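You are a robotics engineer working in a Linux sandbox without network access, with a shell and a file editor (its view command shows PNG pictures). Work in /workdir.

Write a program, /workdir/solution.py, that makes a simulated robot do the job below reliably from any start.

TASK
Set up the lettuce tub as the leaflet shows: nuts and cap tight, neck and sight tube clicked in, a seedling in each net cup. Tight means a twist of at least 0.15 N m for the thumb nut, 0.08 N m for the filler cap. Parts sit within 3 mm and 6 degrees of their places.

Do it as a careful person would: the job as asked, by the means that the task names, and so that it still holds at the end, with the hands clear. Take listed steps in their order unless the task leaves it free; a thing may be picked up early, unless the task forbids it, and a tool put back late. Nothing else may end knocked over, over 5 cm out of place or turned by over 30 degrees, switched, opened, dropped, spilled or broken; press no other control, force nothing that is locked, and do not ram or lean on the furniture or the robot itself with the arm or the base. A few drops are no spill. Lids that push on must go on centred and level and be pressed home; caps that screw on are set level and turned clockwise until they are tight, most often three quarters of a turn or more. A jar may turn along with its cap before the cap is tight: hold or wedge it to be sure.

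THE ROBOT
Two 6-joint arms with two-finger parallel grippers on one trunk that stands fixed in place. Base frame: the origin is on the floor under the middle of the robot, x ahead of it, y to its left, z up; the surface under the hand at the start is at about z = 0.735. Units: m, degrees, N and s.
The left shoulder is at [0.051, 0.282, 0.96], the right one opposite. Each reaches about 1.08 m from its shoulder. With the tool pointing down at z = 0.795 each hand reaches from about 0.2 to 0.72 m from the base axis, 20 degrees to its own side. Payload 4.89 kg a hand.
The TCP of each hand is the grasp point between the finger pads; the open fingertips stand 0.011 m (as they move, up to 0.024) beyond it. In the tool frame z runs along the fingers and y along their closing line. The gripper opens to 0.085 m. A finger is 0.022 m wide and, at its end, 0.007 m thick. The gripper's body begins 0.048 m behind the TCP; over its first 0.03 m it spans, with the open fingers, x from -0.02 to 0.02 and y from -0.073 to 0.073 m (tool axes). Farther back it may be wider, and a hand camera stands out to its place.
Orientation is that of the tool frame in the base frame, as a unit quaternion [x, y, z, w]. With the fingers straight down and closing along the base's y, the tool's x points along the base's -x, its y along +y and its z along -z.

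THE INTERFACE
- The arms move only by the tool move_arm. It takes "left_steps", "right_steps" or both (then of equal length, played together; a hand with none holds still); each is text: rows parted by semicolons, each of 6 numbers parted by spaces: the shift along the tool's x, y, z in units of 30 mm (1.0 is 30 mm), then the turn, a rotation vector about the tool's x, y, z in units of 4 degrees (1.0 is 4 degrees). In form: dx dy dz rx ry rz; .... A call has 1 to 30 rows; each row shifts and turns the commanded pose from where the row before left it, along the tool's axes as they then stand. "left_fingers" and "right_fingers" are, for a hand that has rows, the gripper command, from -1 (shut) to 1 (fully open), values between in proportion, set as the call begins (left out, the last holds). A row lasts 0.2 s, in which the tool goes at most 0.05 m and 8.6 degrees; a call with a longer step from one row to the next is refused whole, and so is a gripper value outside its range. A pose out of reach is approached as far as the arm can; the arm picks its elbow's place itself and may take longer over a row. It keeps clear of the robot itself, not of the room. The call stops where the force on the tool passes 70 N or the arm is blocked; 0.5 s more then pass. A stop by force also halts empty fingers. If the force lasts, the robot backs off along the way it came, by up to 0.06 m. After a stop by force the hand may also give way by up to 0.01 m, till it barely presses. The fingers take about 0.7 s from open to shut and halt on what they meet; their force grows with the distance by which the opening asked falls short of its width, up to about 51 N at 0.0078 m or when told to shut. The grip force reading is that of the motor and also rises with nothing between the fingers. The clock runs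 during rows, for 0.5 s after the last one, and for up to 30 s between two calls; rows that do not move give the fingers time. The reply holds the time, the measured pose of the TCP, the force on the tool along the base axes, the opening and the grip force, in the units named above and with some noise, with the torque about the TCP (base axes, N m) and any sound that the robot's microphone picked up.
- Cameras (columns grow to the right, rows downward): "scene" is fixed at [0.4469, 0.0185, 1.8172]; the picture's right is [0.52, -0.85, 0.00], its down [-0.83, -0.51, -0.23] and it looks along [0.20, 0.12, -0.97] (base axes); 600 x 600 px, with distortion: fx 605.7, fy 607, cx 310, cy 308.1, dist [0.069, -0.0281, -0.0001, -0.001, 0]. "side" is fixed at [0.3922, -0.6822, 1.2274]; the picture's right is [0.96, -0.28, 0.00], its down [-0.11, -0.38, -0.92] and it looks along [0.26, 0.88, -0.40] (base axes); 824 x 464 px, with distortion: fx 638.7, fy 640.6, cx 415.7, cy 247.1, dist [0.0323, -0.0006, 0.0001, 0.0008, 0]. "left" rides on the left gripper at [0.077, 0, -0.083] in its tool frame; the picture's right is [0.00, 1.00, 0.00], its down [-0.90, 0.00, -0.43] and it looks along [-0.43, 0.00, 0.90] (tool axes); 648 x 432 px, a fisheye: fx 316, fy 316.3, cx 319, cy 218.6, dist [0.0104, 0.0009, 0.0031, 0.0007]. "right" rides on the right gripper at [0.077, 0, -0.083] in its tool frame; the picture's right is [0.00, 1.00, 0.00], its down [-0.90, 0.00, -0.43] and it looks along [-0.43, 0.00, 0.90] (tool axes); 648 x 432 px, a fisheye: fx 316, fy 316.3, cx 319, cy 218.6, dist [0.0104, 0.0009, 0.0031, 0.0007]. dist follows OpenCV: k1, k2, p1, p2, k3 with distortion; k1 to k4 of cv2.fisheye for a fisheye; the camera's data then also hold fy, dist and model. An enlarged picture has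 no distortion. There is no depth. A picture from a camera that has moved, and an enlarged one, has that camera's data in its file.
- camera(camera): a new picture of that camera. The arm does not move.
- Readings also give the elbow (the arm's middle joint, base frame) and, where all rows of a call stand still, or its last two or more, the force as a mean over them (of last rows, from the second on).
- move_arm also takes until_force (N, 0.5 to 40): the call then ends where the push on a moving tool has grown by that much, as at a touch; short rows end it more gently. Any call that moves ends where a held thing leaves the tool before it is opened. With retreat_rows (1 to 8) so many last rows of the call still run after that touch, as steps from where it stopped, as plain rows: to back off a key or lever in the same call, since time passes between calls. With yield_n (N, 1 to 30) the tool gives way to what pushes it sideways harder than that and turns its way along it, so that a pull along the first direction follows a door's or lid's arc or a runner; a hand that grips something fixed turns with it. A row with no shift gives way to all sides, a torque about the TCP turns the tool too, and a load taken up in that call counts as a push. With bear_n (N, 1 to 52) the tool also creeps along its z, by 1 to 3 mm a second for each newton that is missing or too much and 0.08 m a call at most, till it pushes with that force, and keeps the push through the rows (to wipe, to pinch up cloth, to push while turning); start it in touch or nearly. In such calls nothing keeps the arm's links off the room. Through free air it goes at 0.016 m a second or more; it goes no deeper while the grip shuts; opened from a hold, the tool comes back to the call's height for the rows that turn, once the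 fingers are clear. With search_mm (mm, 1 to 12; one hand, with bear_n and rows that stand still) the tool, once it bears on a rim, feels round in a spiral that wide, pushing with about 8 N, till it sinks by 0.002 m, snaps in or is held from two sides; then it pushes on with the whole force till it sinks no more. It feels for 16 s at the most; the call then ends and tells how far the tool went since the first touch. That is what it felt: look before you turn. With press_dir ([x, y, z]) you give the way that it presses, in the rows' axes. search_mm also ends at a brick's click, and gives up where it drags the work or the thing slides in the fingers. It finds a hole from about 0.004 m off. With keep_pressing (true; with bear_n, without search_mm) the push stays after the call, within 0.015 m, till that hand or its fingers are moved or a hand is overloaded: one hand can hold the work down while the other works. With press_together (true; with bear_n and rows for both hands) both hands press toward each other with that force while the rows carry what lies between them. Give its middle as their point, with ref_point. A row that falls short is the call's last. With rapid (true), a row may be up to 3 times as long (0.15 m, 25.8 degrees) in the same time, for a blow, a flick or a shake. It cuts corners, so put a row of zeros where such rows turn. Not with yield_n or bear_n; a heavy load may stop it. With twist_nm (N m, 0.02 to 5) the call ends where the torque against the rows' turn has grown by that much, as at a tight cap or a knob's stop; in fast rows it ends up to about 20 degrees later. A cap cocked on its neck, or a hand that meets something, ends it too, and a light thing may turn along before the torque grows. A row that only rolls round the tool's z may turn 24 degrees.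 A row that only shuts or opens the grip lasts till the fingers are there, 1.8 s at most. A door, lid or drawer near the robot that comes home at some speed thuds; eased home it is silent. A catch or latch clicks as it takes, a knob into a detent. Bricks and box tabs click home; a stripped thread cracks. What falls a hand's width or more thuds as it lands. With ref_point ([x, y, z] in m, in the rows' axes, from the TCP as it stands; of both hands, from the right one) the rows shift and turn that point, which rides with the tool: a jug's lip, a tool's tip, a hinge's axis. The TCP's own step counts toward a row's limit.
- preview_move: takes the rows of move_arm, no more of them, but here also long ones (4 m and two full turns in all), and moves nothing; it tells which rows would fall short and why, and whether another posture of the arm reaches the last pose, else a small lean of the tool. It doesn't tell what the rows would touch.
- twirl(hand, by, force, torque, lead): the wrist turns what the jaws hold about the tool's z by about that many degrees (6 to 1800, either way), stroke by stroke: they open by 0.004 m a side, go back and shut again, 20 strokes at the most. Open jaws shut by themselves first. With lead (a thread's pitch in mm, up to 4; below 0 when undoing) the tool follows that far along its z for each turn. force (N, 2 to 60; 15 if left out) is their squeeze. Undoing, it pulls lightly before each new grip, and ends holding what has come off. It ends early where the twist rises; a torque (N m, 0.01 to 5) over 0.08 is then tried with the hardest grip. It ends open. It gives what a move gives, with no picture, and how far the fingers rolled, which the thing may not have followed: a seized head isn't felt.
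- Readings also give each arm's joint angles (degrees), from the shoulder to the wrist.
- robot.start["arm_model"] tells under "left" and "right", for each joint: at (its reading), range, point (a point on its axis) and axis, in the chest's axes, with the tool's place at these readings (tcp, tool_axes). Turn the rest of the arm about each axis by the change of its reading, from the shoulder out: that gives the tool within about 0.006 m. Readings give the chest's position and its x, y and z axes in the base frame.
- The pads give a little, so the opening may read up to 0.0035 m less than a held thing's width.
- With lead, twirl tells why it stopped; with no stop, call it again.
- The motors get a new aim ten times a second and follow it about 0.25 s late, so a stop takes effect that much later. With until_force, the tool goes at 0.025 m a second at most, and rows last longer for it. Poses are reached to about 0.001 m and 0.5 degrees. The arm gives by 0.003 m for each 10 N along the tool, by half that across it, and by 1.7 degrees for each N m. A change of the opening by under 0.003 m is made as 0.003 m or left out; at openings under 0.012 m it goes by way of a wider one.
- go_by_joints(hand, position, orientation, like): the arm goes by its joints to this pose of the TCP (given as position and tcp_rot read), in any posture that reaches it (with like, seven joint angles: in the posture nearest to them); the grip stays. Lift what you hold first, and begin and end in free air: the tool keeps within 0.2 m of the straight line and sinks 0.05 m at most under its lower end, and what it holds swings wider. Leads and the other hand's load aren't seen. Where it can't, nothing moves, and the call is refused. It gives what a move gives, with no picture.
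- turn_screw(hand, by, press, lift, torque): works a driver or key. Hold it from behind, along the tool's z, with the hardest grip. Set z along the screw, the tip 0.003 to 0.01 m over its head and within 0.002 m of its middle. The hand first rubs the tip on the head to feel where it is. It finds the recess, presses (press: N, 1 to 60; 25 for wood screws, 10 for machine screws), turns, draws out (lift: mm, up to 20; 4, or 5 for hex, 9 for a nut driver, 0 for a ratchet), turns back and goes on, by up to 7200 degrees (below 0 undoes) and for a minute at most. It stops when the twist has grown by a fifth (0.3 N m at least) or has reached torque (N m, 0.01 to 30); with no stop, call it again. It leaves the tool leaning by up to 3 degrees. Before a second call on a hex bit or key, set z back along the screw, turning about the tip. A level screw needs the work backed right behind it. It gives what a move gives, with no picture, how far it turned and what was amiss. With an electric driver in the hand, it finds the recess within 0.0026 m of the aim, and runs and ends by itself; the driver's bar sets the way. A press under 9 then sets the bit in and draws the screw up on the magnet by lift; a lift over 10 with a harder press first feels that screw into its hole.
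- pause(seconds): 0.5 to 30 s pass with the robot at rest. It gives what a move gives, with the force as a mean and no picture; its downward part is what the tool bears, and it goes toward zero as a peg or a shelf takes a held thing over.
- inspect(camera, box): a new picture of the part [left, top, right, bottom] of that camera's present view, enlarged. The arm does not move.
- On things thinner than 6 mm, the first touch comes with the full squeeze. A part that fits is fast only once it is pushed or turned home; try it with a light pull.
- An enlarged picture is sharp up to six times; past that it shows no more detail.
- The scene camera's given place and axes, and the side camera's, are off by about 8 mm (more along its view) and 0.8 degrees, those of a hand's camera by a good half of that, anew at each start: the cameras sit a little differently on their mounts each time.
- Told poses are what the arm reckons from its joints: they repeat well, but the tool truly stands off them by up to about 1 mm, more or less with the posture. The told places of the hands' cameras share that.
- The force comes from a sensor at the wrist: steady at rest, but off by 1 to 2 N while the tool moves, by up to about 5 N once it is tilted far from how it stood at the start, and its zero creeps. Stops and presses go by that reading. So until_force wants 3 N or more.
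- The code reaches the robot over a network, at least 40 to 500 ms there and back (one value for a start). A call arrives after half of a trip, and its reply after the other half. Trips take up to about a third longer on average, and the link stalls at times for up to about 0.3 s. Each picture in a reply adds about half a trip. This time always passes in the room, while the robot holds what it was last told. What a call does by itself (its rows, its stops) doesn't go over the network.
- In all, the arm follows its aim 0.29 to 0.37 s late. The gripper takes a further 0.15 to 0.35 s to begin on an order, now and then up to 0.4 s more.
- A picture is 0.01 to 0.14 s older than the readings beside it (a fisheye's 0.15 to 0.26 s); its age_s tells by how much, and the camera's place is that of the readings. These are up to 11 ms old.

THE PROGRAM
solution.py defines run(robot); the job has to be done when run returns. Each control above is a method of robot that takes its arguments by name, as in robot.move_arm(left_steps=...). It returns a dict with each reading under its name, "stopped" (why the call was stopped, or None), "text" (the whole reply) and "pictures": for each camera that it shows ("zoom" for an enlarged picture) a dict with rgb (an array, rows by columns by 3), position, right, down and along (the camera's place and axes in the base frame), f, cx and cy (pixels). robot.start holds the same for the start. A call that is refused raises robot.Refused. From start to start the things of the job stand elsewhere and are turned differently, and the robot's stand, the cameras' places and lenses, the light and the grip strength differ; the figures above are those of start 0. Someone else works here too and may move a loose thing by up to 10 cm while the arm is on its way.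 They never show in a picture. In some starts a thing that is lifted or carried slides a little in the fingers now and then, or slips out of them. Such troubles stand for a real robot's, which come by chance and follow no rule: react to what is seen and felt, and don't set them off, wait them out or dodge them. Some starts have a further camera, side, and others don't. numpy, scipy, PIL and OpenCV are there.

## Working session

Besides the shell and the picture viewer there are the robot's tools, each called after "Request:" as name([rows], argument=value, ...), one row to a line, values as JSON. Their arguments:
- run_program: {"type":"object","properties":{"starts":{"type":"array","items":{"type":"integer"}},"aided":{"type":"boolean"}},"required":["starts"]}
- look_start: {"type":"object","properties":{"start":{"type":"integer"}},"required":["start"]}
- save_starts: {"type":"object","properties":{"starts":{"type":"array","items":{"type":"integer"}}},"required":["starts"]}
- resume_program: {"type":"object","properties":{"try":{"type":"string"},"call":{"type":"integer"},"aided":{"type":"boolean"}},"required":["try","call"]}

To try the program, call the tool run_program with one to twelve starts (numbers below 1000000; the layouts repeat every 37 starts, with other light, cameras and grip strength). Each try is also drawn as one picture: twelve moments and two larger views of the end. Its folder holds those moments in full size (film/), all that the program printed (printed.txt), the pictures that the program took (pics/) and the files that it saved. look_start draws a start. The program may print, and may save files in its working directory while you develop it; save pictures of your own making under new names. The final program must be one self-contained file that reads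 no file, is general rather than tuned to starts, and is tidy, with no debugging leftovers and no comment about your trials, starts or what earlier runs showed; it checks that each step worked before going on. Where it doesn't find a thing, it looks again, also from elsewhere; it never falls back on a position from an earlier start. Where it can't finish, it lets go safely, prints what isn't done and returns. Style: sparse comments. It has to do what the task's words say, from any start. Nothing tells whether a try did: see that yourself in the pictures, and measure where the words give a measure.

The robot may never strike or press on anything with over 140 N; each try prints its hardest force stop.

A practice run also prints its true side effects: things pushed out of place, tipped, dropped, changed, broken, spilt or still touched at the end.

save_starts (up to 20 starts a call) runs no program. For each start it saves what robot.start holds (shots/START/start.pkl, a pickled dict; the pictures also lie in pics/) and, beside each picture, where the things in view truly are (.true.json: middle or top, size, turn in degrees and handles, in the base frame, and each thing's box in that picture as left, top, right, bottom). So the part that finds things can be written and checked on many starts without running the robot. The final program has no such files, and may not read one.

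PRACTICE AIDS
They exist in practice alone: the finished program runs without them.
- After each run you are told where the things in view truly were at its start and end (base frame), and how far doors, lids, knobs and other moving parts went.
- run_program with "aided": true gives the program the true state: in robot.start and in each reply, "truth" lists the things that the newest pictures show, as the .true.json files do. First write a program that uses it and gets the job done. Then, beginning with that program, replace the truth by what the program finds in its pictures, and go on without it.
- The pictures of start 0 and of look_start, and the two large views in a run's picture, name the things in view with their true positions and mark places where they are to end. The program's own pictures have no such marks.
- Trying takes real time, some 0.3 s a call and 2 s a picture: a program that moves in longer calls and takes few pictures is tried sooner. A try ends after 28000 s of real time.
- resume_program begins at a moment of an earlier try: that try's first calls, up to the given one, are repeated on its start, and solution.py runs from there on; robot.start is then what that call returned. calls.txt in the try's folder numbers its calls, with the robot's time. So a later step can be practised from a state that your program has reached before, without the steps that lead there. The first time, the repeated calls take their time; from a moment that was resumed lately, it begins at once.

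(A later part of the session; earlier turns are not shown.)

```bash
cd /workdir && ls && wc -l src/*.py && cat build.sh
```

```text
__pycache__
build.sh
dev
exp
pics
runs
sh.sh
shots
solution.py
src
start0
tmp
tools_sheet.py
   71 src/0_base.py
  280 src/1_shapes.py
  241 src/2_vision.py
  286 src/3_bench.py
  142 src/4_arm.py
  139 src/5_plan.py
  377 src/6_hands.py
  228 src/7_job.py
 1764 total
#!/bin/bash
# build.sh [dev tails...]
cd /workdir; cat src/*.py "$@" > solution.py; python3 -m py_compile solution.py && wc -l solution.py
```

```bash
cd /workdir && cat src/7_job.py
```

```text
# ---------------------------------------------------------------- the job

class Job(Hands):
    """The leaflet's steps. Heights are in mm over a part's final place."""

    @property
    def popped(self):
        return self.sounds[-1:] == ['pop']

    @property
    def clicked(self):
        return self.sounds[-1:] == ['snap']

    def aim(self, above, rim):
        """Holds the load over its goal and, once the lid is on, checks both in a picture."""
        arm, goal, shape = self.arm, self.way.goal, self.way.goal.shape
        p, R = self.tool_for(goal)
        self.travel(p + (above + 12) * MM * UP, R)
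        if not self.bench.closed:
            return
        view = arm.look(goal.p + rim * MM * UP, 0.075)
        if shape is not TUBE:
            held = self.refit_load(view)
            if held.score < 0.3 or held.tilt > 12 and shape is not SEEDLING:
                raise Trouble(f'the {shape.name} sits badly in the fingers')
        self.bench.track(goal, view, arm.held)

    def tap(self, R, target=None):
        """Lifts the load off a rim and sets it down again: over a target, or else nearer to where it bore."""
        arm = self.arm
        p, force, torque = arm.p, arm.force, arm.torque
        arm.line(p + 8 * MM * UP, still=4)
        if target is None:
            moment = torque - arm.torque - np.cross(arm.held.p - arm.p, force - arm.force)
            target = p + 1.4 * MM * unit(np.cross(UP, moment))
        arm.adjust(target * [1, 1, 0] + (p + 3 * MM) * UP, R)
        arm.feel_down(p[2] - 8 * MM, 10 * MM)

    def lower(self, p, R, rim, rest):
        """Lowers the load past the height where a rim may catch it. Tells whether it came to rest in place."""
        arm, shape, drop = self.arm, self.arm.load.shape, min(rim - rest, 10) * MM
        arm.adjust(p * [1, 1, 0] + arm.p * UP, R)
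        if not arm.feel_down(p[2] + (rim + 3) * MM):
            arm.adjust(p + (rim + 3) * MM * UP, R)
            arm.feel_down(p[2] + (rest - 2.5) * MM, min(rim + 5, 14) * MM)
        caught = p[2] + rest * MM + drop / 2
        for k in range({SEEDLING: 0, CAP: 6, TUBE: 9}.get(shape, 2)):
            if arm.p[2] < caught or norm((arm.p - p)[:2]) > 4.5 * MM or arm.lost:
                break
            if shape is CAP:  # a spiral search may lever the neck out
                arm.press(8)
                if arm.p[2] > caught:
                    self.tap(R)
            elif shape is TUBE and k < 8:  # or twist the tube in the fingers
                self.tap(R, p + (0.7 + 0.1 * k) * MM * heading(137.0 * k))
            else:
                arm.press(8, search_mm=4)
        if arm.lost:
            raise Trouble(f'the {shape.name} left the fingers')
        return arm.p[2] < caught + drop / 8 and norm((arm.p - p)[:2]) < 5.5 * MM

    def insert(self, above, rim, rest=0):
        arm = self.arm
        for twist in (0,) if arm.load.shape in LONG else (0, 0.7, -0.7):
            self.aim(above, rim)
            p, R = self.tool_for(self.way.goal)
            if self.lower(p, turn(twist * UP) @ R, rim, rest):
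                return
            arm.line(arm.p * [1, 1, 0] + (p + (above + 12) * MM) * UP, step=0.008)
        raise Trouble(f'the {arm.load.shape.name} did not go in')

    def drop_in(self, above, rim, rest=0):
        self.insert(above, rim, rest)
        self.let_go()

    def grip_low(self, p, width, height):
        """Takes a new grip on the part whose place is p, with the fingertips at a height."""
        arm = self.arm
        arm.grip(width + 13 * MM)
        arm.adjust(p * [1, 1, 0] + arm.p * UP, arm.R)
        arm.feel_down(p[2] + height * MM + tip_depth(width))
        arm.grip(width - 5 * MM)

    def click_in(self, above, rim):
        arm, goal = self.arm, self.way.goal
        self.sounds.clear()
        self.insert(above, rim, 1.6)
        arm.press(50)
        if not self.clicked:  # it may have tilted in the fingers, or still stand on the rim
            self.grip_low(goal.p, self.way.grip.width, 12 + rim)
            arm.press(50, search_mm=4)
        if not self.clicked:
            arm.press(50)
        if not self.clicked:
            arm.load = goal.seen_from(arm.p - rim * MM * UP, arm.R)
            raise Trouble(f'the {goal.shape.name} did not click')
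        self.let_go()

    def press_home(self, shape):
        """Presses on the flange of the neck or the sight tube; a push on the cap does not click the neck in."""
        arm, width = self.arm, HOLDS[CAP if shape is NECK else shape][0][2] * MM
        self.grip_low(self.bench.done(shape)[0].p, width, 12 if shape is NECK else 14.5)
        arm.press(50)
        arm.grip(width + 13 * MM)
        arm.line(arm.p + 0.04 * UP, step=0.045)

    def screw_on(self, rim, pitch, torque):
        arm, goal, gone = self.arm, self.way.goal, 0
        grip = Grip(HOLDS[goal.shape][0], 0, 0, 0, 13)
        self.sounds.clear()
        self.insert(rim, rim, THREAD)
        for _ in range(12):
            seat = goal.p + (grip.p[2] + max(THREAD - gone, 0) * MM) * UP
            if goal.shape is CAP:
                seat[:2] = arm.p[:2]
            if self.popped:
                self.press_home(NECK)
                arm.adjust(goal.p + (grip.p[2] + THREAD / 2 * MM) * UP, arm.R)
                gone = 0.8 * THREAD
            elif norm(seat - arm.p) > 2.5 * MM:
                arm.grip(grip.opening)
                arm.adjust(seat, arm.R)
            gone += arm.twirl(1800, pitch, torque=torque)
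            if (arm.stopped or gone > 2 * THREAD) and not self.popped:
                break
        if 'torque asked' in arm.stopped and gone > 0.75 * THREAD or self.popped:
            return self.let_go()
        for _ in range(4):
            arm.twirl(-1800, -pitch)
            if arm.stopped:
                break
        arm.grip(grip.ask)
        raise Trouble(f'the {goal.shape.name} did not run down its thread')

    def steps(self):
        """Each part, its place, how far the fingers may lean on it, and how it is fitted."""
        yield FLOAT, (*RING_AT, BASIN[5]), 10, lambda: self.drop_in(SLIDE / MM, 10)
        yield LID, (0, 0, LID_TOP), 0, lambda: self.drop_in(29, 17)
        for at in STUDS:
            yield NUT, (*at, -0.2), 0, lambda: self.screw_on(13, 1, 0.25)
        yield TUBE, (*RING_AT, -5.9), 0, lambda: self.click_in(30.5, 5.9)
        yield NECK, (*NECK_AT, -7.5), 0, lambda: self.click_in(7.5, 7.5)
        yield CAP, (*NECK_AT, 6.8), 0, lambda: self.screw_on(10.7, 2, 0.13)
        for at in CUPS_AT:
            yield CUP, (*at, -34.4), 20, lambda: self.drop_in(34.4, 34.4)
        for at in CUPS_AT:
            yield SEEDLING, (*at, -27), 20, lambda: self.drop_in(39, 39, 2.5)

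    def in_place(self, goal):
        """Whether a part that is only set in shows in its place. A fallen float may seem to stand, from one side."""
        if goal.shape is not FLOAT and self.bench.shows_in_place(goal, self.arm.look(goal.middle, 0.06)):
            return True
        self.turn_to(goal.middle)
        seen = (self.bench.shows_in_place(goal, self.view(goal.middle, 0.06, 0.17, roll)) for roll in (50, -50))
        return all(seen) if goal.shape is FLOAT else any(seen)

    def fit(self, shape, at, lean, method):
        bench = self.bench
        for attempt in range(8):
            try:
                if attempt:
                    self.recover()
                    if shape in MARKS and self.in_place(bench.goal(shape, at)):
                        break
                self.fetch(bench.goal(shape, at), lean)
                method()
                if shape not in MARKS or self.in_place(bench.goal(shape, at)):
                    break
                raise Trouble(f'the {shape.name} does not show in its place')
            except FAULTS as trouble:
                print(f'Trying again: {trouble}.')
        else:
            raise Trouble(f'the {shape.name} could not be fitted')
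        goal = bench.goal(shape, at)
        if shape is LID:
            self.check_lid(goal)
        bench.loose = [t for t in bench.loose if not t.overlaps(goal)]
        bench.fitted.append(goal)

    def check_lid(self, goal):
        self.bench.lid, seen = goal, goal.copy()
        views = [self.view(goal.p, 0.16, 0.16, roll) for roll in (60, -60)]
        rating = align(seen, views, np.array([3, 3, 3, 1, 1, 1]), reaches=(6, 4, 2.5, 1.5))
        if rating < 0.3 or seen.p[2] - goal.p[2] > 5 * MM or seen.tilt > 2.5:
            raise Trouble('the lid does not lie on the tub')
        goal.p, goal.R = seen.p * [1, 1, 0] + goal.p * UP, frame(UP, seen.R[:, 0])

    def review(self):
        """Makes good what has been disturbed since it was fitted."""
        bench = self.bench
        self.turn_to(bench.lid.p)
        self.view(bench.lid.p, 0.16, 0.2)
        lost = [t for t in bench.done(SEEDLING) if not self.in_place(t)]
        bench.fitted = [t for t in bench.fitted if t not in lost]
        for shape, at, *rest in self.steps():
            if shape is SEEDLING and any(norm(t.p - bench.lid.at(*at)) < MM for t in lost):
                self.fit(shape, at, *rest)
        for part in bench.done(NECK) + bench.done(TUBE):
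            if self.popped:
                self.turn_to(part.p)
                p, sides = part.p + 0.12 * UP, frame(-UP, np.outer((1, -1), bench.lid.R[:, 1]))
                self.travel(p, sides[np.argmin(np.abs(self.arm.roll(p, sides)))])
                self.press_home(part.shape)
        if self.popped:
            raise Trouble('the neck or the sight tube has popped out')

    def assemble(self):
        for _ in range(2):
            with suppress(*FAULTS):
                self.survey()
                break
        else:
            self.survey()
        for step in self.steps():
            self.fit(*step)
        self.review()


def run(robot):
    job = Job(robot)
    try:
        job.assemble()
    except FAULTS as trouble:
        left = [shape.name for shape, *_ in job.steps()][len(job.bench.fitted) if job.bench else 0:]
        print(f'Stopped: {trouble}. Not fitted: {", ".join(left) or "nothing"}.')
    job.withdraw()
```

```bash
cd /workdir && cat src/6_hands.py src/4_arm.py
```

```text
# ---------------------------------------------------------------- looking, taking and putting down

TILES = [(-200, 150), (110, 130), (-40, 330), (120, -160), (130, -440), (-190, -440), (-200, -140)]
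SPOTS = list(product((-205, -275), (-60, -150, 30, -240, 120, -330)))
LONG, SLIDE = (FLOAT, TUBE), 0.035  # these parts can slide so far down between the pads and still be held


def tally(thing, records):
    return sum(thing.shape is other.shape and thing.overlaps(other) for other in records)


class Hands:
    """Both arms at the bench. One works while the other is parked."""

    def __init__(self, robot):
        self.bench, self.sounds = None, []
        self.left, self.right = Arm(robot, 'left', self.sounds), Arm(robot, 'right', self.sounds)
        self.arm, self.way, self.views, self.flopped, self.slipped = self.right, None, [], [], []

    @property
    def arms(self):
        return [self.arm, self.left if self.arm is self.right else self.right]

    def room(self, p, R, sag=0.0):
        """The least gap in mm that the hand and its load have in each pose, even if the load sags so far."""
        arm = self.arm
        if not self.bench:
            return (p[:, 2] - 0.98) / MM
        centres, radii = arm.body(p, R, arm.width)
        if arm.load:
            centres = np.concatenate([centres] + [placed(arm.load.hull, p - drop * UP, R) for drop in {0, sag}], 1)
            radii = np.pad(radii, (0, centres.shape[1] - len(radii)))
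        carried = self.bench.lid if arm.load and arm.load.shape is LID else None
        return np.min(self.bench.clearance(centres, carried) - radii, 1)

    def travel(self, p, R, opening=None):
        """Goes straight if the way is free, else up, across and down, and no higher than it must."""
        arm = self.arm
        rolls = arm.roll(arm.p, arm.R), arm.roll(p, R)

        def route(count, top, bow):
            t = np.linspace(0, 1, count)
            points = arm.p + t[:, None] * (p - arm.p)
            points[:, 2] = np.linspace(max(arm.p[2], top), max(p[2], top), count)
            z = unit(arm.R[:, 2] + t[:, None] * (R[:, 2] - arm.R[:, 2]))
            inward = bow * np.sin(np.pi * t) + np.clip(0.006 - 1.2 * arm.wrist(points, z)[2], 0, 0.03)
            points += inward[:, None] * unit((arm.shoulder - points) * [1, 1, 0])
            return points, arm.axes(points, z, rolls[0] + t * (rolls[1] - rolls[0]))

        spare = min(arm.spare(arm.p, arm.R[:, 2]) - 0.005, 0.002)
        margins = (16, SLIDE if arm.load and arm.load.shape in LONG else 0), (7, 0)
        for (gap, sag), top, bow in product(margins, min(arm.p[2], p[2]) + np.arange(0, 0.4, 0.02), (0, 0.08, -0.08)):
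            points, axes = route(41, top, bow)
            if arm.spare(points, axes[..., 2]).min() > spare and self.room(points, axes, sag).min() > gap:
                break
        else:
            raise Trouble('there is no free way for the hand')
        pace = (0.6 if arm.load else 1) * gap / 16
        length = norm(np.diff(points, axis=0)).sum()
        swing = norm(turn_of(np.swapaxes(axes[:-1], 1, 2) @ axes[1:])).sum()
        across = list(zip(*route(int(max(length / 0.06, swing / 15) / pace) + 2, top, bow)))

        def upright(a, b, axes):
            count = int(norm(b - a) / 0.04 / pace) + 2
            return [(q, axes) for q in [*np.linspace(a, b, count)[1:], b, b]] if norm(b - a) > MM else []

        poses = upright(arm.p, *across[0]) + across[1:] + across[-1:] * 2 + upright(across[-1][0], p, R)
        force = arm.force
        arm.follow(*map(np.array, zip(*poses)), still=0, rapid=True, opening=opening)
        if min(norm(arm.force), norm(arm.force - force)) > 12:
            arm.line(arm.p + 0.04 * UP, step=0.008)
            raise Trouble('the hand met something on its way')
        if not arm.stopped and 4 * MM < norm(arm.p - p) < 30 * MM:
            arm.line(p, R)
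        if arm.stopped or norm(arm.p - p) > 12 * MM:
            raise Trouble(f'the hand did not arrive ({arm.stopped})')

    def park(self):
        arm = self.arm
        aside = min(self.bench.tub.p[1] + 0.33, 0.55) if arm is self.left and self.bench else 0.55 * arm.mirror
        p = np.array([0.37, aside, 1.08])
        self.travel(p, arm.axes(p, -UP, 0.0), OPEN)

    def use(self, arm):
        if arm is not self.arm:
            self.park()
            self.arm = arm

    def turn_to(self, point):
        """Changes arms where the other one reaches a point much better."""
        self.use(max(self.arms, key=lambda arm: min(arm.spare(point, -UP), 0.03) + 0.02 * (arm is self.arm)))

    def view(self, point, half, distance, roll=0.0, lean=0):
        """Points the hand at a spot, as near to the way asked as it can, and takes a picture."""
        arm = self.arm
        z = np.repeat(-tilted(range(0, 56, 5), 30)[0][..., 2], 3, 0)
        extra = np.resize([0, 0.05, 0.1], len(z))
        p = point - (distance + extra)[:, None] * z
        R = arm.axes(p, z, np.full(len(z), roll))
        costs = angle(z, lean - UP) + 300 * extra + 1e3 * (arm.spare(p, z) < 0.02) + 1e3 * (self.room(p, R) < 25)
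        best = np.argmin(costs)
        if costs[best] > 1e3:
            raise Trouble('the hand cannot get a view')
        self.travel(p[best], R[best], OPEN)
        return arm.look(point, half)

    # ------------------------------------------------------------ first look

    def find_tub(self):
        for x, y in ((0.66, 0.2), (0.6, -0.1), (0.45, 0.3)):
            view = self.view(np.array([x, y, 0.8]), 0.35, 0.3)
            pixels = np.argwhere(cv2.erode(view.evidence[BLUE] * ~view.blind, np.ones((9, 9))) > 200)[:, ::-1]
            if len(pixels) > 3000:
                ray = view.rays(np.median(pixels, 0))
                centre = view.eye + ray * (0.79 - view.eye[2]) / ray[2] + 0.025 * UP
                tub = locate(TUB, centre, 0.06, np.arange(-85.0, 90, 5), [view])
                align(tub, [view], 20 * FLAT + [0, 0, 0, 0, 0, 5], reaches=(14, 10, 6, 4, 3))
                if tub.score > 0.7:
                    return tub
        raise Trouble('the tub is not in sight')

    def calibrate(self):
        """Learns how the hand's camera sits, from views of the tub. Returns the tub as this hand sees it."""
        tub, camera = self.bench.tub.copy(), self.arm.camera
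        out = unit((tub.p - self.arm.shoulder) * [1, 1, 0])
        aside = np.cross(UP, out)
        views = [self.view(tub.p, 0.16, 0.18, roll, lean) for roll, lean in
                 ((0, 0), (110, 0), (40, 0.3 * out + 0.5 * aside), (-40, 0.3 * out - 0.5 * aside), (-110, 0))]
        for reaches in ((14, 10, 10, 6, 4, 2.5), (4, 2.5, 1.4, 1.2, 1.2)):
            rating = align(tub, views, np.array([20, 20, 1, 0.001, 0.001, 5]), reaches=reaches, camera=camera)
        if rating < 0.3:
            raise Trouble('the views of the tub do not agree')
        return tub

    def survey(self):
        self.use(self.left)
        self.bench = Bench(self.find_tub())
        self.bench = bench = Bench(self.calibrate())
        views = []
        for arm, tiles in ((self.left, TILES[:3]), (self.right, TILES[3:])):
            self.use(arm)
            if arm is self.right:
                self.calibrate()
            seen = [self.view(bench.tub.at(x, y, -75), 0.2, 0.28) for x, y in tiles]
            balance(seen, placed(np.array(list(product(range(-350, -130, 20), range(-400, 400, 20), TABLE[5:]))) * MM,
                                 bench.tub.p, bench.tub.R))
            views += seen
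        bench.find_leaflet(views)
        bench.find_lid(views[:3])
        for view in views:
            bench.scan(view)

    # ------------------------------------------------------------ single things

    def examine(self, thing):
        """Takes two close views. Returns the thing with its exact pose, or None if it is not there."""
        point, shape = thing.middle, thing.shape
        self.turn_to(point)
        first = np.copysign(50, self.arm.roll(self.arm.p, self.arm.R))
        half, distance = (0.22, 0.24) if shape is LID else (0.11, 0.15)
        self.views = [self.view(point, half, distance, roll) for roll in (first, -first)]
        return self.pick_out(thing)

    def pick_out(self, thing):
        bench, point, shape = self.bench, thing.middle, thing.shape
        if shape is LID:
            bench.find_lid(self.views)
        for view in self.views:
            view.tell_from_shade(thing)
            bench.scan(view)
        if shape is LID:
            return bench.lid
        thing = min(bench.all(shape), key=lambda t: norm(t.middle - point) - 0.15 * t.score, default=None)
        if thing is None or norm(thing.middle - point) > 0.06:
            return None
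        bench.study(thing, self.views)
        if thing.score < bench.enough(shape):
            bench.loose.remove(thing)
            return None
        return thing

    def look_around(self, point, roll=0.0):
        self.turn_to(point)
        view = self.view(point, 0.22, 0.27, roll)
        if not self.bench.lid:
            self.bench.find_lid([view])
        self.bench.scan(view)

    def flops(self, thing):
        return tally(thing, self.flopped)

    def find(self, shape):
        """Examines the handiest part of a kind, and searches the table if none is known."""
        bench = self.bench
        places = [(bench.tub.at(x, y, -75), roll) for roll in (80.0, -80.0) for x, y in TILES + [(0, 0), (-200, 400)]]
        for _ in range(30):
            bench.missing = shape if len(places) < 9 else None
            known = [t for t in bench.all(shape) if self.flops(t) < 2 or not places]
            if known:
                thing = min(known, key=lambda t: norm(t.p - bench.tub.p) - t.score + self.flops(t) + t.tilt / 200)
                found = self.examine(thing)
                if found:
                    return found
                self.flopped.append(thing.copy())
                self.look_around(thing.middle)
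            elif places:
                self.look_around(*places.pop(0))
        raise Trouble(f'no {shape.name} is in sight')

    def take(self, way):
        bench, arm, grip, thing, shape = self.bench, way.arm, way.grip, way.thing, way.thing.shape
        self.use(arm)
        p, R = grip.poses(thing.p, thing.R)
        self.travel(p + 0.055 * UP, R, grip.opening)
        self.way = way
        bench.confirm(thing, arm.look(thing.middle, max(0.06, *norm(thing.hull - thing.middle))), self.views)
        self.flopped.append(thing.copy())
        p, R = grip.poses(thing.p, thing.R)
        arm.adjust(p * [1, 1, 0] + arm.p * UP, R)
        if arm.feel_down(p[2], 6 * MM, 5):
            raise Trouble(f'the fingers met something at the {shape.name}')
        arm.adjust(p, R)
        if grip.lack > 0.5 * MM:
            arm.line(p + grip.lack * R[:, 2], R, step=0.0012, until_force=4)
        ask = grip.ask
        if shape is SEEDLING:
            ask -= 0.6 * MM * min(tally(thing, self.slipped), 3)
            arm.grip(ask + 4.5 * MM)
        arm.grip(ask)
        if abs(arm.width - grip.width) > min(6 * MM, 0.7 * grip.width) or arm.squeeze < 3 and shape is not SEEDLING:
            raise Trouble(f'the grip missed the {shape.name}')
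        self.flopped.pop()
        arm.load = thing.seen_from(arm.p + R[:, 1] * dot(R[:, 1], p - arm.p), R)
        if thing in bench.loose:
            bench.loose.remove(thing)
        self.lift()

    def lift(self):
        """Lifts the load, and first draws it out from under a neighbour if need be."""
        arm = self.arm
        column = arm.held.hull + np.arange(3, 60, 6)[:, None, None] * MM * UP
        shifts = np.r_[[0 * UP], 12 * MM * heading(np.arange(0, 360, 45.0))]
        gaps = [min([t.distance(column + shift).min() for t in self.bench.loose], default=9) for shift in shifts]
        if gaps[0] < 1.5 * (1 + (arm.load.shape is LID)) and max(gaps) > gaps[0] + 2:
            arm.line(arm.p + 4 * MM * UP)
            arm.line(arm.p + shifts[np.argmax(gaps)], step=0.004)
            self.way.thing.p = self.way.thing.p + shifts[np.argmax(gaps)]
        arm.line(arm.p + 0.025 * UP, step=0.008, still=0)
        if arm.stopped:
            raise Trouble(f'the {arm.load.shape.name} did not come up ({arm.stopped})')

    def tool_for(self, goal):
        R = goal.R @ self.arm.load.R.T
        return goal.p - R @ self.arm.load.p, R

    def refit_load(self, view):
        arm = self.arm
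        held = arm.held
        view.screen([])
        slack = np.array({NUT: [1.5, 0.5, 1.5, 4, 12, 0.3], SEEDLING: [2.5, 0.3, 2.5, 0.3, 10, 0.3]}
                         .get(held.shape, [1.5, 0.3, 1.5, 0.3, 4, 0.3]))
        settle(held, [view], slack, arm.R)
        align(held, [view], slack, arm.R)
        return held

    def holding(self):
        arm = self.arm
        if arm.load.shape is SEEDLING:
            return self.refit_load(arm.look(arm.held.middle, 0.06)).score > 0.4
        return arm.squeeze > 3 and arm.width > 3 * MM

    def let_go(self):
        arm = self.arm
        arm.grip(self.way.grip.opening)
        arm.load = self.way = None
        arm.line(arm.p + 0.06 * UP, step=0.015, still=0)

    def free_spots(self, thing):
        """Poses for a thing on the bare table: standing, and then lying so that it can be stood up from there."""
        bench, shape = self.bench, thing.shape
        spots = np.array([bench.tub.at(x, y, TABLE[5]) for x, y in SPOTS])
        gaps = np.min([norm(t.middle - spots) - t.shape.height / 2 for t in bench.loose + [thing]], 0)
        spots = [spots[i] for i in np.argsort(gaps < 0.075, kind='stable')[:5] if gaps[i] > 0.035]
        standing = [Thing(shape, p, np.eye(3)) for p in spots]
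        yield from standing
        tilt = min(shape.rests, key=lambda t: abs(t - 90))
        for p in spots:
            lying = [Thing(shape, p + shape.sole(tilt) * UP - R @ shape.middle, R)
                     for R in SPINS[::2] @ turn([0, tilt, 0])]
            ways = filter(None, [plan(bench, self.arms, t, standing, [thing]) for t in lying])
            yield from [way.thing for way in sorted(ways, key=lambda way: way.cost)]

    def put_down(self, goal):
        arm = self.arm
        p, R = self.tool_for(goal)
        self.travel(p + (SLIDE + 5 * MM) * UP, R)
        if not self.holding():
            self.slipped.append(self.way.thing.copy())
        arm.feel_down(p[2] - (1 if goal.shape is SEEDLING else 5) * MM, 10 * MM, 3)
        thing = goal.copy()
        self.let_go()
        thing.score = 1.0
        if thing.shape is not LID:
            self.bench.loose.append(thing)

    def push_free(self, thing):
        """Nudges a thing out of a tight spot. Tells whether there was a way to."""
        push = plan_push(self.bench, self.arms, thing)
        if push:
            arm, p, R, shift = push
            self.use(arm)
            self.travel(p + 0.055 * UP, R, 0)
            arm.adjust(p + 0.055 * UP, R)
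            if not arm.feel_down(p[2], 6 * MM):
                arm.line(p + shift, R, step=0.005, until_force=4)
                thing.p = thing.p + (arm.p - p) * [1, 1, 0]
                arm.line(arm.p - 6 * MM * unit(shift))
            arm.line(arm.p + 0.06 * UP, step=0.015, still=0)
        return bool(push)

    def set_aside(self, thing, depth=0):
        """Stands a thing on a free spot, or lays it there; else clears a neighbour away, or pushes it free."""
        bench, shape = self.bench, thing.shape
        if self.flops(thing) + tally(thing, self.slipped) in (3, 6) and self.push_free(thing):
            return self.flopped.append(thing.copy())
        others = sorted(set(bench.loose) - {thing}, key=lambda t: t.distance(thing.hull).min())[:3 * (depth < 2)]
        for (lack, brushed), count in product(((1.5 * MM, []), (6 * MM, [CROWN])), range(len(others) + 1)):
            way = plan(bench, self.arms, thing, self.free_spots(thing), others[:count] + brushed, lack=lack)
            if way and count:
                other = self.examine(others[count - 1])
                return other and self.set_aside(other, depth + 1)
            if way:
                self.take(way)
                return self.put_down(way.goal)
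        if not self.push_free(thing):
            self.flopped.append(thing.copy())
            raise Trouble(f'no grip fits the {shape.name} where it lies')

    def fetch(self, goal, lean):
        """Ends with a part in the hand, held so that it can go to the goal."""
        bench, shape = self.bench, goal.shape
        for _ in range(10):
            thing = self.find(shape)
            way = (thing.tilt < 1 or shape is LID) and plan(bench, self.arms, thing, [goal], lean=lean)
            if way:
                return self.take(way)
            if thing.tilt < 1 and not self.flops(thing) and len(bench.all(shape)) > 1:
                self.flopped.append(thing.copy())
            elif shape is not LID:
                self.set_aside(thing)
        raise Trouble(f'the {shape.name} would not come to hand')

    def free_hand(self):
        """Puts back what the hand still holds."""
        arm = self.arm
        if arm.load:
            arm.line(arm.p + 0.05 * UP, step=0.008)
            if self.holding():
                return self.put_down(self.way.thing)
            self.slipped.append(self.way.thing.copy())
        if self.way:
            self.let_go()

    def recover(self):
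        self.free_hand()
        self.look_around(self.arm.p * [1, 1, 0] + self.bench.ground(self.arm.p) * UP)

    def withdraw(self):
        with suppress(*FAULTS):
            self.free_hand()
        with suppress(*FAULTS):
            if self.arm.load:
                self.arm.feel_down(self.bench.ground(self.arm.p), force=3)
                self.let_go()
            self.park()


# ---------------------------------------------------------------- arms

OPEN = 0.085


@lru_cache(None)
def gripper(opening):
    """Spheres that fill the hand at an opening in mm: their centres in the tool frame and radii in mm."""
    y, tip = opening / 2, tip_depth(opening * MM) / MM
    half = [(x, y + t, tip, 0) for x in (-11, -5.5, 0, 5.5, 11) for t in (0, 7)]
    half += [(x, y + t, tip - back, 0) for back, thick in ((8, 9), (18, 12), (30, 14))
             for x in (-11, 0, 11) for t in (0, thick)]
    half += [(0, y + 10, tip - 40, 11), (0, y + 20, tip - 51, 13), (0, y / 2 + 30, -64, 20), (0, 20, -68, 20)]
    spheres = np.array([(x, side * y, z, r) for x, y, z, r in half for side in (-1, 1)]
                       + [(0, 0, z, 42) for z in (-110, -150, -190)]
                       + [(82, 0, -100, 26), (52, 0, -104, 20), (-42, 0, -102, 22), (0, 0, -242, 58)])
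    return spheres[:, :3] * MM, spheres[:, 3]


class Arm:
    """One arm with its hand and camera. Poses are those of the TCP as the camera's data give it."""

    def __init__(self, robot, side, sounds):
        self.robot, self.side, self.mirror = robot, side, 1 if side == 'left' else -1
        self.shoulder = np.array([0.06, 0.42 * self.mirror, 0.96])
        self.camera, self.bias, self.load, self.sounds = Camera(), np.zeros(3), None, sounds
        self.read(robot.start)

    def read(self, reply):
        self.p = np.array(reply[self.side + '_position']) + self.bias
        self.R = Rotation.from_quat(reply[self.side + '_tcp_rot']).as_matrix()
        self.force, self.torque = (np.array(reply[self.side + key]) for key in ('_ft_force', '_wrist_torque'))
        self.width, self.squeeze = reply[self.side + '_gripper_width'], reply[self.side + '_grasp_force']
        self.stopped = reply.get('stopped') or ''
        self.sounds += re.findall('snap|pop', str(reply.get('heard')))

    def call(self, control, **arguments):
        try:
            return getattr(self.robot, control)(**arguments)
        except self.robot.Refused as refusal:
            raise Trouble(f'the robot refused: {refusal}') from refusal

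    @property
    def held(self):
        return self.load.carried_by(self.p, self.R)

    @property
    def lost(self):
        return 'left the tool' in self.stopped or self.width < 3 * MM

    def wrist(self, p, z):
        """The direction of the wrist's middle link, its two joints, and how much reach is left."""
        out = p - 0.242 * z - self.shoulder
        aside = np.arcsin(np.minimum(0.134 / norm(out[..., :2]), 1))
        ahead = heading(np.degrees(np.arctan2(out[..., 1], out[..., 0]) + self.mirror * aside))
        left = np.cross(UP, ahead)
        link = unit(np.cross(z, left))
        joint = out - 0.1 * link
        joints = self.shoulder + np.stack([joint, joint + 0.127 * self.mirror * left], -2)
        return link, joints, 0.816 - np.hypot(dot(joint, ahead), joint[..., 2])

    def spare(self, p, z):
        """How far a pose lies within the room that the arm works in."""
        wrist = (p - 0.242 * z)[..., :2]
        own, other = (norm(wrist - self.shoulder[:2] * [1, side]) for side in (1, -1))
        return np.min([self.wrist(p, z)[2], wrist[..., 0] - 0.21, self.mirror * wrist[..., 1] + 0.28,
                       own - 0.295, other - 0.35], 0)

    def roll(self, p, R):
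        link = self.wrist(p, R[..., 2])[0]
        return np.degrees(np.arctan2(dot(link, R[..., 1]), -dot(link, R[..., 0])))

    def axes(self, p, z, roll):
        return frame(z, -self.wrist(p, z)[0]) @ turn(np.multiply.outer(roll, UP))

    def body(self, p, R, opening):
        """Spheres that fill the hand and the wrist in these poses."""
        centres, radii = gripper(round(opening / MM))
        return np.concatenate([placed(centres, p, R), self.wrist(p, R[..., 2])[1]], -2), np.r_[radii, 62, 66]

    def play(self, rows, opening=None, **options):
        if opening is not None:
            options[self.side + '_fingers'] = float(np.clip(2 * opening / OPEN - 1, -1, 1))
        for first in range(0, len(rows), 30):
            text = ';'.join(' '.join(f'{v:.5f}' for v in row) for row in rows[first:first + 30])
            self.read(self.call('move_arm', **{self.side + '_steps': text}, **options))
            if self.stopped:
                break

    def follow(self, p, R, still=2, **options):
        """Goes through the poses, one to a row."""
        p, R = np.r_[[self.p], p], np.r_[[self.R], R]
        shifts = np.einsum('nij,ni->nj', R[:-1], np.diff(p, axis=0)) / 0.03
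        turns = turn_of(np.swapaxes(R[:-1], 1, 2) @ R[1:]) / 4
        self.play(np.r_[np.c_[shifts, turns], np.zeros((still, 6))], **options)

    def line(self, p, R=None, step=0.03, **options):
        swing = turn_of(self.R.T @ (self.R if R is None else R))
        t = np.linspace(0, 1, int(max(norm(p - self.p) / step, norm(swing) / 6)) + 2)[1:, None]
        self.follow(self.p + t * (p - self.p), self.R @ turn(t * swing), **options)

    def adjust(self, p, R):
        """Comes to rest at a pose close by."""
        for _ in range(3):
            if norm((p - self.p) * [1, 1, 0.6]) < 0.6 * MM and norm(turn_of(self.R.T @ R)) < 0.4:
                break
            self.line(p, R)

    def feel_down(self, z, slow=0.0, force=4):
        """Goes straight down to a height, slowly at the end. Tells whether it touched something."""
        fast = max(self.p[2] - z - slow, 0)
        drops = np.r_[np.linspace(0, fast, int(fast / 0.005) + 2)[1:],
                      np.linspace(fast, self.p[2] - z, int(slow / 0.0016) + 2)[1:]]
        self.follow(self.p - drops[:, None] * UP, np.tile(self.R, (len(drops), 1, 1)), until_force=force)
        return bool(self.stopped)

    def press(self, force, rows=8, **options):
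        self.play(np.zeros((rows, 6)), bear_n=force, **options)

    def grip(self, opening):
        self.play(np.zeros((1, 6)), opening)
        if self.stopped:
            self.play(np.zeros((1, 6)), opening)

    def twirl(self, by, lead, **options):
        """Returns how far in mm the turns made would take a thread."""
        reply = self.call('twirl', hand=self.side, by=by, lead=lead, force=20, **options)
        self.read(reply)
        return abs(float(reply.get('fingers rolled', 0)) * lead) / 360

    def look(self, centre, half):
        """An enlarged picture of the square round a point."""
        corners = centre + half * np.array(list(product((-1, 0, 1), (-1, 0, 1), (0,))))
        sight = (corners - self.p - self.R @ CAMERA_AT) @ self.R @ CAMERA_AXES
        pixels = [324, 216] + 317 * unit(sight[:, :2]) * np.arctan2(norm(sight[:, :2]), sight[:, 2])[:, None]
        box = np.r_[np.clip(pixels.min(0), 0, [580, 370]), np.clip(pixels.max(0), 60, [648, 432])]
        reply = self.call('inspect', camera=self.side, box=[int(v) for v in box])
        view = View(reply['pictures']['zoom'], self.camera, self.width)
        self.bias, self.p = self.bias + view.tool_p - self.p, view.tool_p
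        return view
```

```bash
cd /workdir && ls runs | tail -30; ls runs/044_start58; cat dev/g.sh; cat dev/ov.sh
```

```text
039_start40
039_start50
039_start54
040_start57
040_start58
040_start59
040_start60
040_start76
040_start77
040_start78
040_start79
040_start80
040_start81
040_start91
041_start78
042_start78
043_start40
043_start54
043_start58
043_start78
043_start80
043_start91
044_start40
044_start54
044_start58
044_start59
044_start78
044_start80
044_start81
044_start91
calls.txt
film
film.png
log.txt
pics
printed.txt
solution.py
views.pkl
#!/bin/sh
# g.sh RUN from to PATTERN [W]
awk -v a=$2 -v b=$3 '{for(i=1;i<=2;i++) if ($i ~ /^#[0-9]+$/) {n=substr($i,2)+0; if (n>=a && n<=b) print; break}}' runs/$1/log.txt | grep -E "$4" | sed "s/  */ /g; s/stopped in row [0-9]* ([a-z]* hand): //; s/the force on the tool changed by as much as.*/TOUCH/; s/'//g; s/the [a-z]* tool went since the first touch/went/; s/it sank and bears again, or is held from two/SANK/" | cut -c1-${5:-170}
#!/bin/bash
# ov.sh RUN : overview of all starts of a run
for d in runs/$1_start*; do echo "== ${d##*start} $(grep -o "HEARD.*" $d/log.txt | sort | uniq -c | tr -s ' \n' ' ' | sed 's/HEARD //g') tight $(grep -c 'torque asked' $d/log.txt) rolled $(grep -o 'fingers rolled: [-0-9]*' $d/log.txt | awk '{printf "%s ",$3}')"
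grep -v '^        ' $d/log.txt | grep -e Trying -e Stopped -e Error -e DROPPED -e FAILED | sed -e 's/stopped in row [0-9]* ([a-z]* hand): //' -e 's/; the commanded.*//' -e 's/Trying again: //' | cut -c1-130; done
```

```bash
cd /workdir && cat dev/x_slide.py | head -60; tail -45 runs/044_start58/log.txt | cut -c1-220; ls runs/044_start58/pics | tail -30 | tr '\n' ' '
```

```text
# ======== experiment: the tube is gripped 4 mm low and aimed off; the first press on tube and neck is too weak ========
_X = dict(seen=set(), weak=False)
def _k(self): return int(abs(self.bench.tub.p[1] * 1e3 + self.bench.tub.p[0] * 2e3) / 50 + 0.5)
_lift = Hands.lift
def _l(self):
    arm, s = self.arm, self.arm.load.shape
    if s is TUBE and _k(self) % 3 and s not in _X['seen'] and self.way.grip.lean == 0 and self.way.goal.p[2] > self.bench.tub.p[2] - 0.03:
        _X['seen'].add(s); d = -4.3 * MM; print('EMULATED slide', s.name, d / MM); _X['off'] = True
        arm.grip(self.way.grip.opening); arm.line(arm.p + d * UP); arm.grip(0)
    _lift(self)
Hands.lift = _l
_lower = Job.lower
def _lw(self, p, R, *a):
    if _X.pop('off', 0): p = p + 1.3 * MM * heading(70.0 * _k(self))
    return _lower(self, p, R, *a)
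Job.lower = _lw
_click, _press = Job.click_in, Arm.press
def _ck(self, *a): _X['weak'] = 'off' not in _X; _click(self, *a)
def _pr(self, force, *a, **k):
    if force == 50 and _X['weak']: force, _X['weak'] = 10, False
    _press(self, force, *a, **k)
Job.click_in, Arm.press = _ck, _pr
def _asm(self):
    self.survey(); steps = list(self.steps())
    for s in steps[:6]: self.fit(*s); print('TRIAL fit', s[0].name, self.sounds)
Job.assemble = _asm
        #847 move l 11 {'fingers': 1.0} [ 120.4 -136.   194.1] F [ 1.  1. -2.] w85.1 g0.1 
        #848 view 357 bias [ 0.94  0.09 -0.54] [-0.01  0.02  0.09]
        #849 move l 13 {'fingers': 1.0} [-295.3  325.4  266.4] F [ 1.  1. -2.] w85.1 g0.0 
        #850 move r 10 {'fingers': 1.0} [ 129.7 -440.2  195.9] F [-2.  0.  1.] w85.1 g0.0 
        #851 view 358 bias [ 0.51 -1.04  0.11] [-0.08  0.08  0.09]
        #852 move r 8 {'fingers': 1.0} [-190.2 -440.5  194. ] F [-1. -0.  1.] w85.1 g0.0 
        #853 view 359 bias [ 0.43 -0.97  0.17] [0.06 0.02 0.11]
        #854 move r 8 {'fingers': 1.0} [-199.1 -139.7  195.7] F [-1. -0.  1.] w85.1 g0.0 
        #855 view 360 bias [ 0.27 -1.07  0.12] [ 0.03 -0.02  0.11]
        #856 move r 7 {'fingers': 1.0} [  0.4  -0.4 194.6] F [-1. -0.  1.] w85.1 g0.1 
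        #857 view 361 bias [ 0.09 -1.02  0.41] [-0.01  0.    0.13]
        #858 move r 14 {'fingers': 1.0} [-283.7 -632.9  265.5] F [-1. -0.  0.] w85.1 g0.1 
        #859 move l 8 {'fingers': 1.0} [-220.2  389.2  193.7] F [ 1.  1. -1.] w85.1 g0.0 
        #860 view 362 bias [ 0.86 -0.13 -0.08] [-0.05 -0.03  0.03]
        #861 move l 11 {'fingers': 1.0} [-200.7  149.8  194.7] F [ 1.  1. -2.] w85.1 g0.1 
        #862 view 363 bias [0.9  0.15 0.07] [-0.02  0.03  0.08]
        #863 move l 8 {'fingers': 1.0} [110.1 130.9 195.7] F [ 0.  1. -1.] w85.1 g0.1 
        #864 view 364 bias [ 0.8   0.34 -0.07] [ 0.02 -0.02  0.16]
        #865 move l 5 {'fingers': 1.0} [-37.3 120.9 187.9] F [ 1.  1. -1.] w85.1 g0.0 
        #866 view 365 bias [1.13 0.18 0.  ] [0.01 0.03 0.03]
        #867 move l 9 {'fingers': 1.0} [-36.  121.1 187.7] F [ 1.  1. -1.] w85.1 g0.1 
        #868 view 366 bias [0.79 0.03 0.15] [-0.03  0.02  0.01]
1655.2 #868 examine tube@[-36.7 121.3   6. ] t0 s0.64 -> None [365, 366]
        #869 move l 6 {'fingers': 1.0} [-37.2 121.2 308.7] F [ 1.  1. -2.] w85.1 g0.1 
        #870 view 367 bias [ 1.19  0.06 -0.03] [-0.02  0.    0.12]
        #871 move l 9 {'fingers': 1.0} [-40.1 330.4 194.9] F [ 1.  1. -1.] w85.1 g0.0 
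        #872 view 368 bias [ 0.87  0.28 -0.14] [-0.01  0.06  0.12]
        #873 move l 11 {'fingers': 1.0} [ 119.8 -136.1  195.7] F [ 0.  0. -2.] w85.1 g0.0 
        #874 view 369 bias [ 0.73  0.41 -0.02] [0.12 0.06 0.05]
        #875 move l 13 {'fingers': 1.0} [-295.4  326.2  263.1] F [ 1.  1. -2.] w85.1 g0.2 
        #876 move r 11 {'fingers': 1.0} [ 129.8 -439.6  194.6] F [-1. -0.  1.] w85.1 g0.0 
        #877 view 370 bias [ 0.32 -1.03 -0.16] [0.08 0.09 0.14]
        #878 move r 8 {'fingers': 1.0} [-190.2 -439.8  194.7] F [-1. -0.  1.] w85.1 g0.1 
        #879 view 371 bias [ 0.44 -0.6   0.42] [0.08 0.06 0.13]
        #880 move r 7 {'fingers': 1.0} [-200.  -140.3  194.9] F [-1. -1.  1.] w85.1 g0.1 
        #881 view 372 bias [ 0.49 -0.6   0.3 ] [ 0.01 -0.01  0.03]
        #882 move r 7 {'fingers': 1.0} [ -0.3   1.3 194.1] F [-2. -0.  1.] w85.1 g0.0 
        #883 view 373 bias [ 0.48 -0.75  0.3 ] [-0.03  0.03  0.09]
        #884 move r 14 {'fingers': 1.0} [-282.4 -633.1  266. ] F [-1. -1.  2.] w85.1 g0.1 
        #885 move l 8 {'fingers': 1.0} [-219.6  388.6  193. ] F [ 1.  1. -2.] w85.1 g0.1 
        #886 view 374 bias [ 1.02  0.46 -0.11] [0.07 0.08 0.02]
1685.0 #886 Trying again: no sight tube is in sight.
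1685.0 #886 Stopped: the sight tube could not be fitted. Not fitted: sight tube, filler neck, filler cap, net cup, net cup, net cup, net cup, net cup, net cup, seedling, seedling, seedling, seedling, seedling, seedling.
        #887 move l 8 {'fingers': 1.0} [-294.8  326.   265.2] F [ 1.  1. -2.] w85.1 g0.0 
1687.6 #887 end: real 2249 s, cpu 124 s
908_zoom.json 908_zoom.png 910_zoom.json 910_zoom.png 913_zoom.json 913_zoom.png 915_zoom.json 915_zoom.png 917_zoom.json 917_zoom.png 919_zoom.json 919_zoom.png 921_zoom.json 921_zoom.png 923_zoom.json 923_zoom.png 925_zoom.json 925_zoom.png 927_zoom.json 927_zoom.png 930_zoom.json 930_zoom.png 932_zoom.json 932_zoom.png 934_zoom.json 934_zoom.png 936_zoom.json 936_zoom.png 939_zoom.json 939_zoom.png 
```

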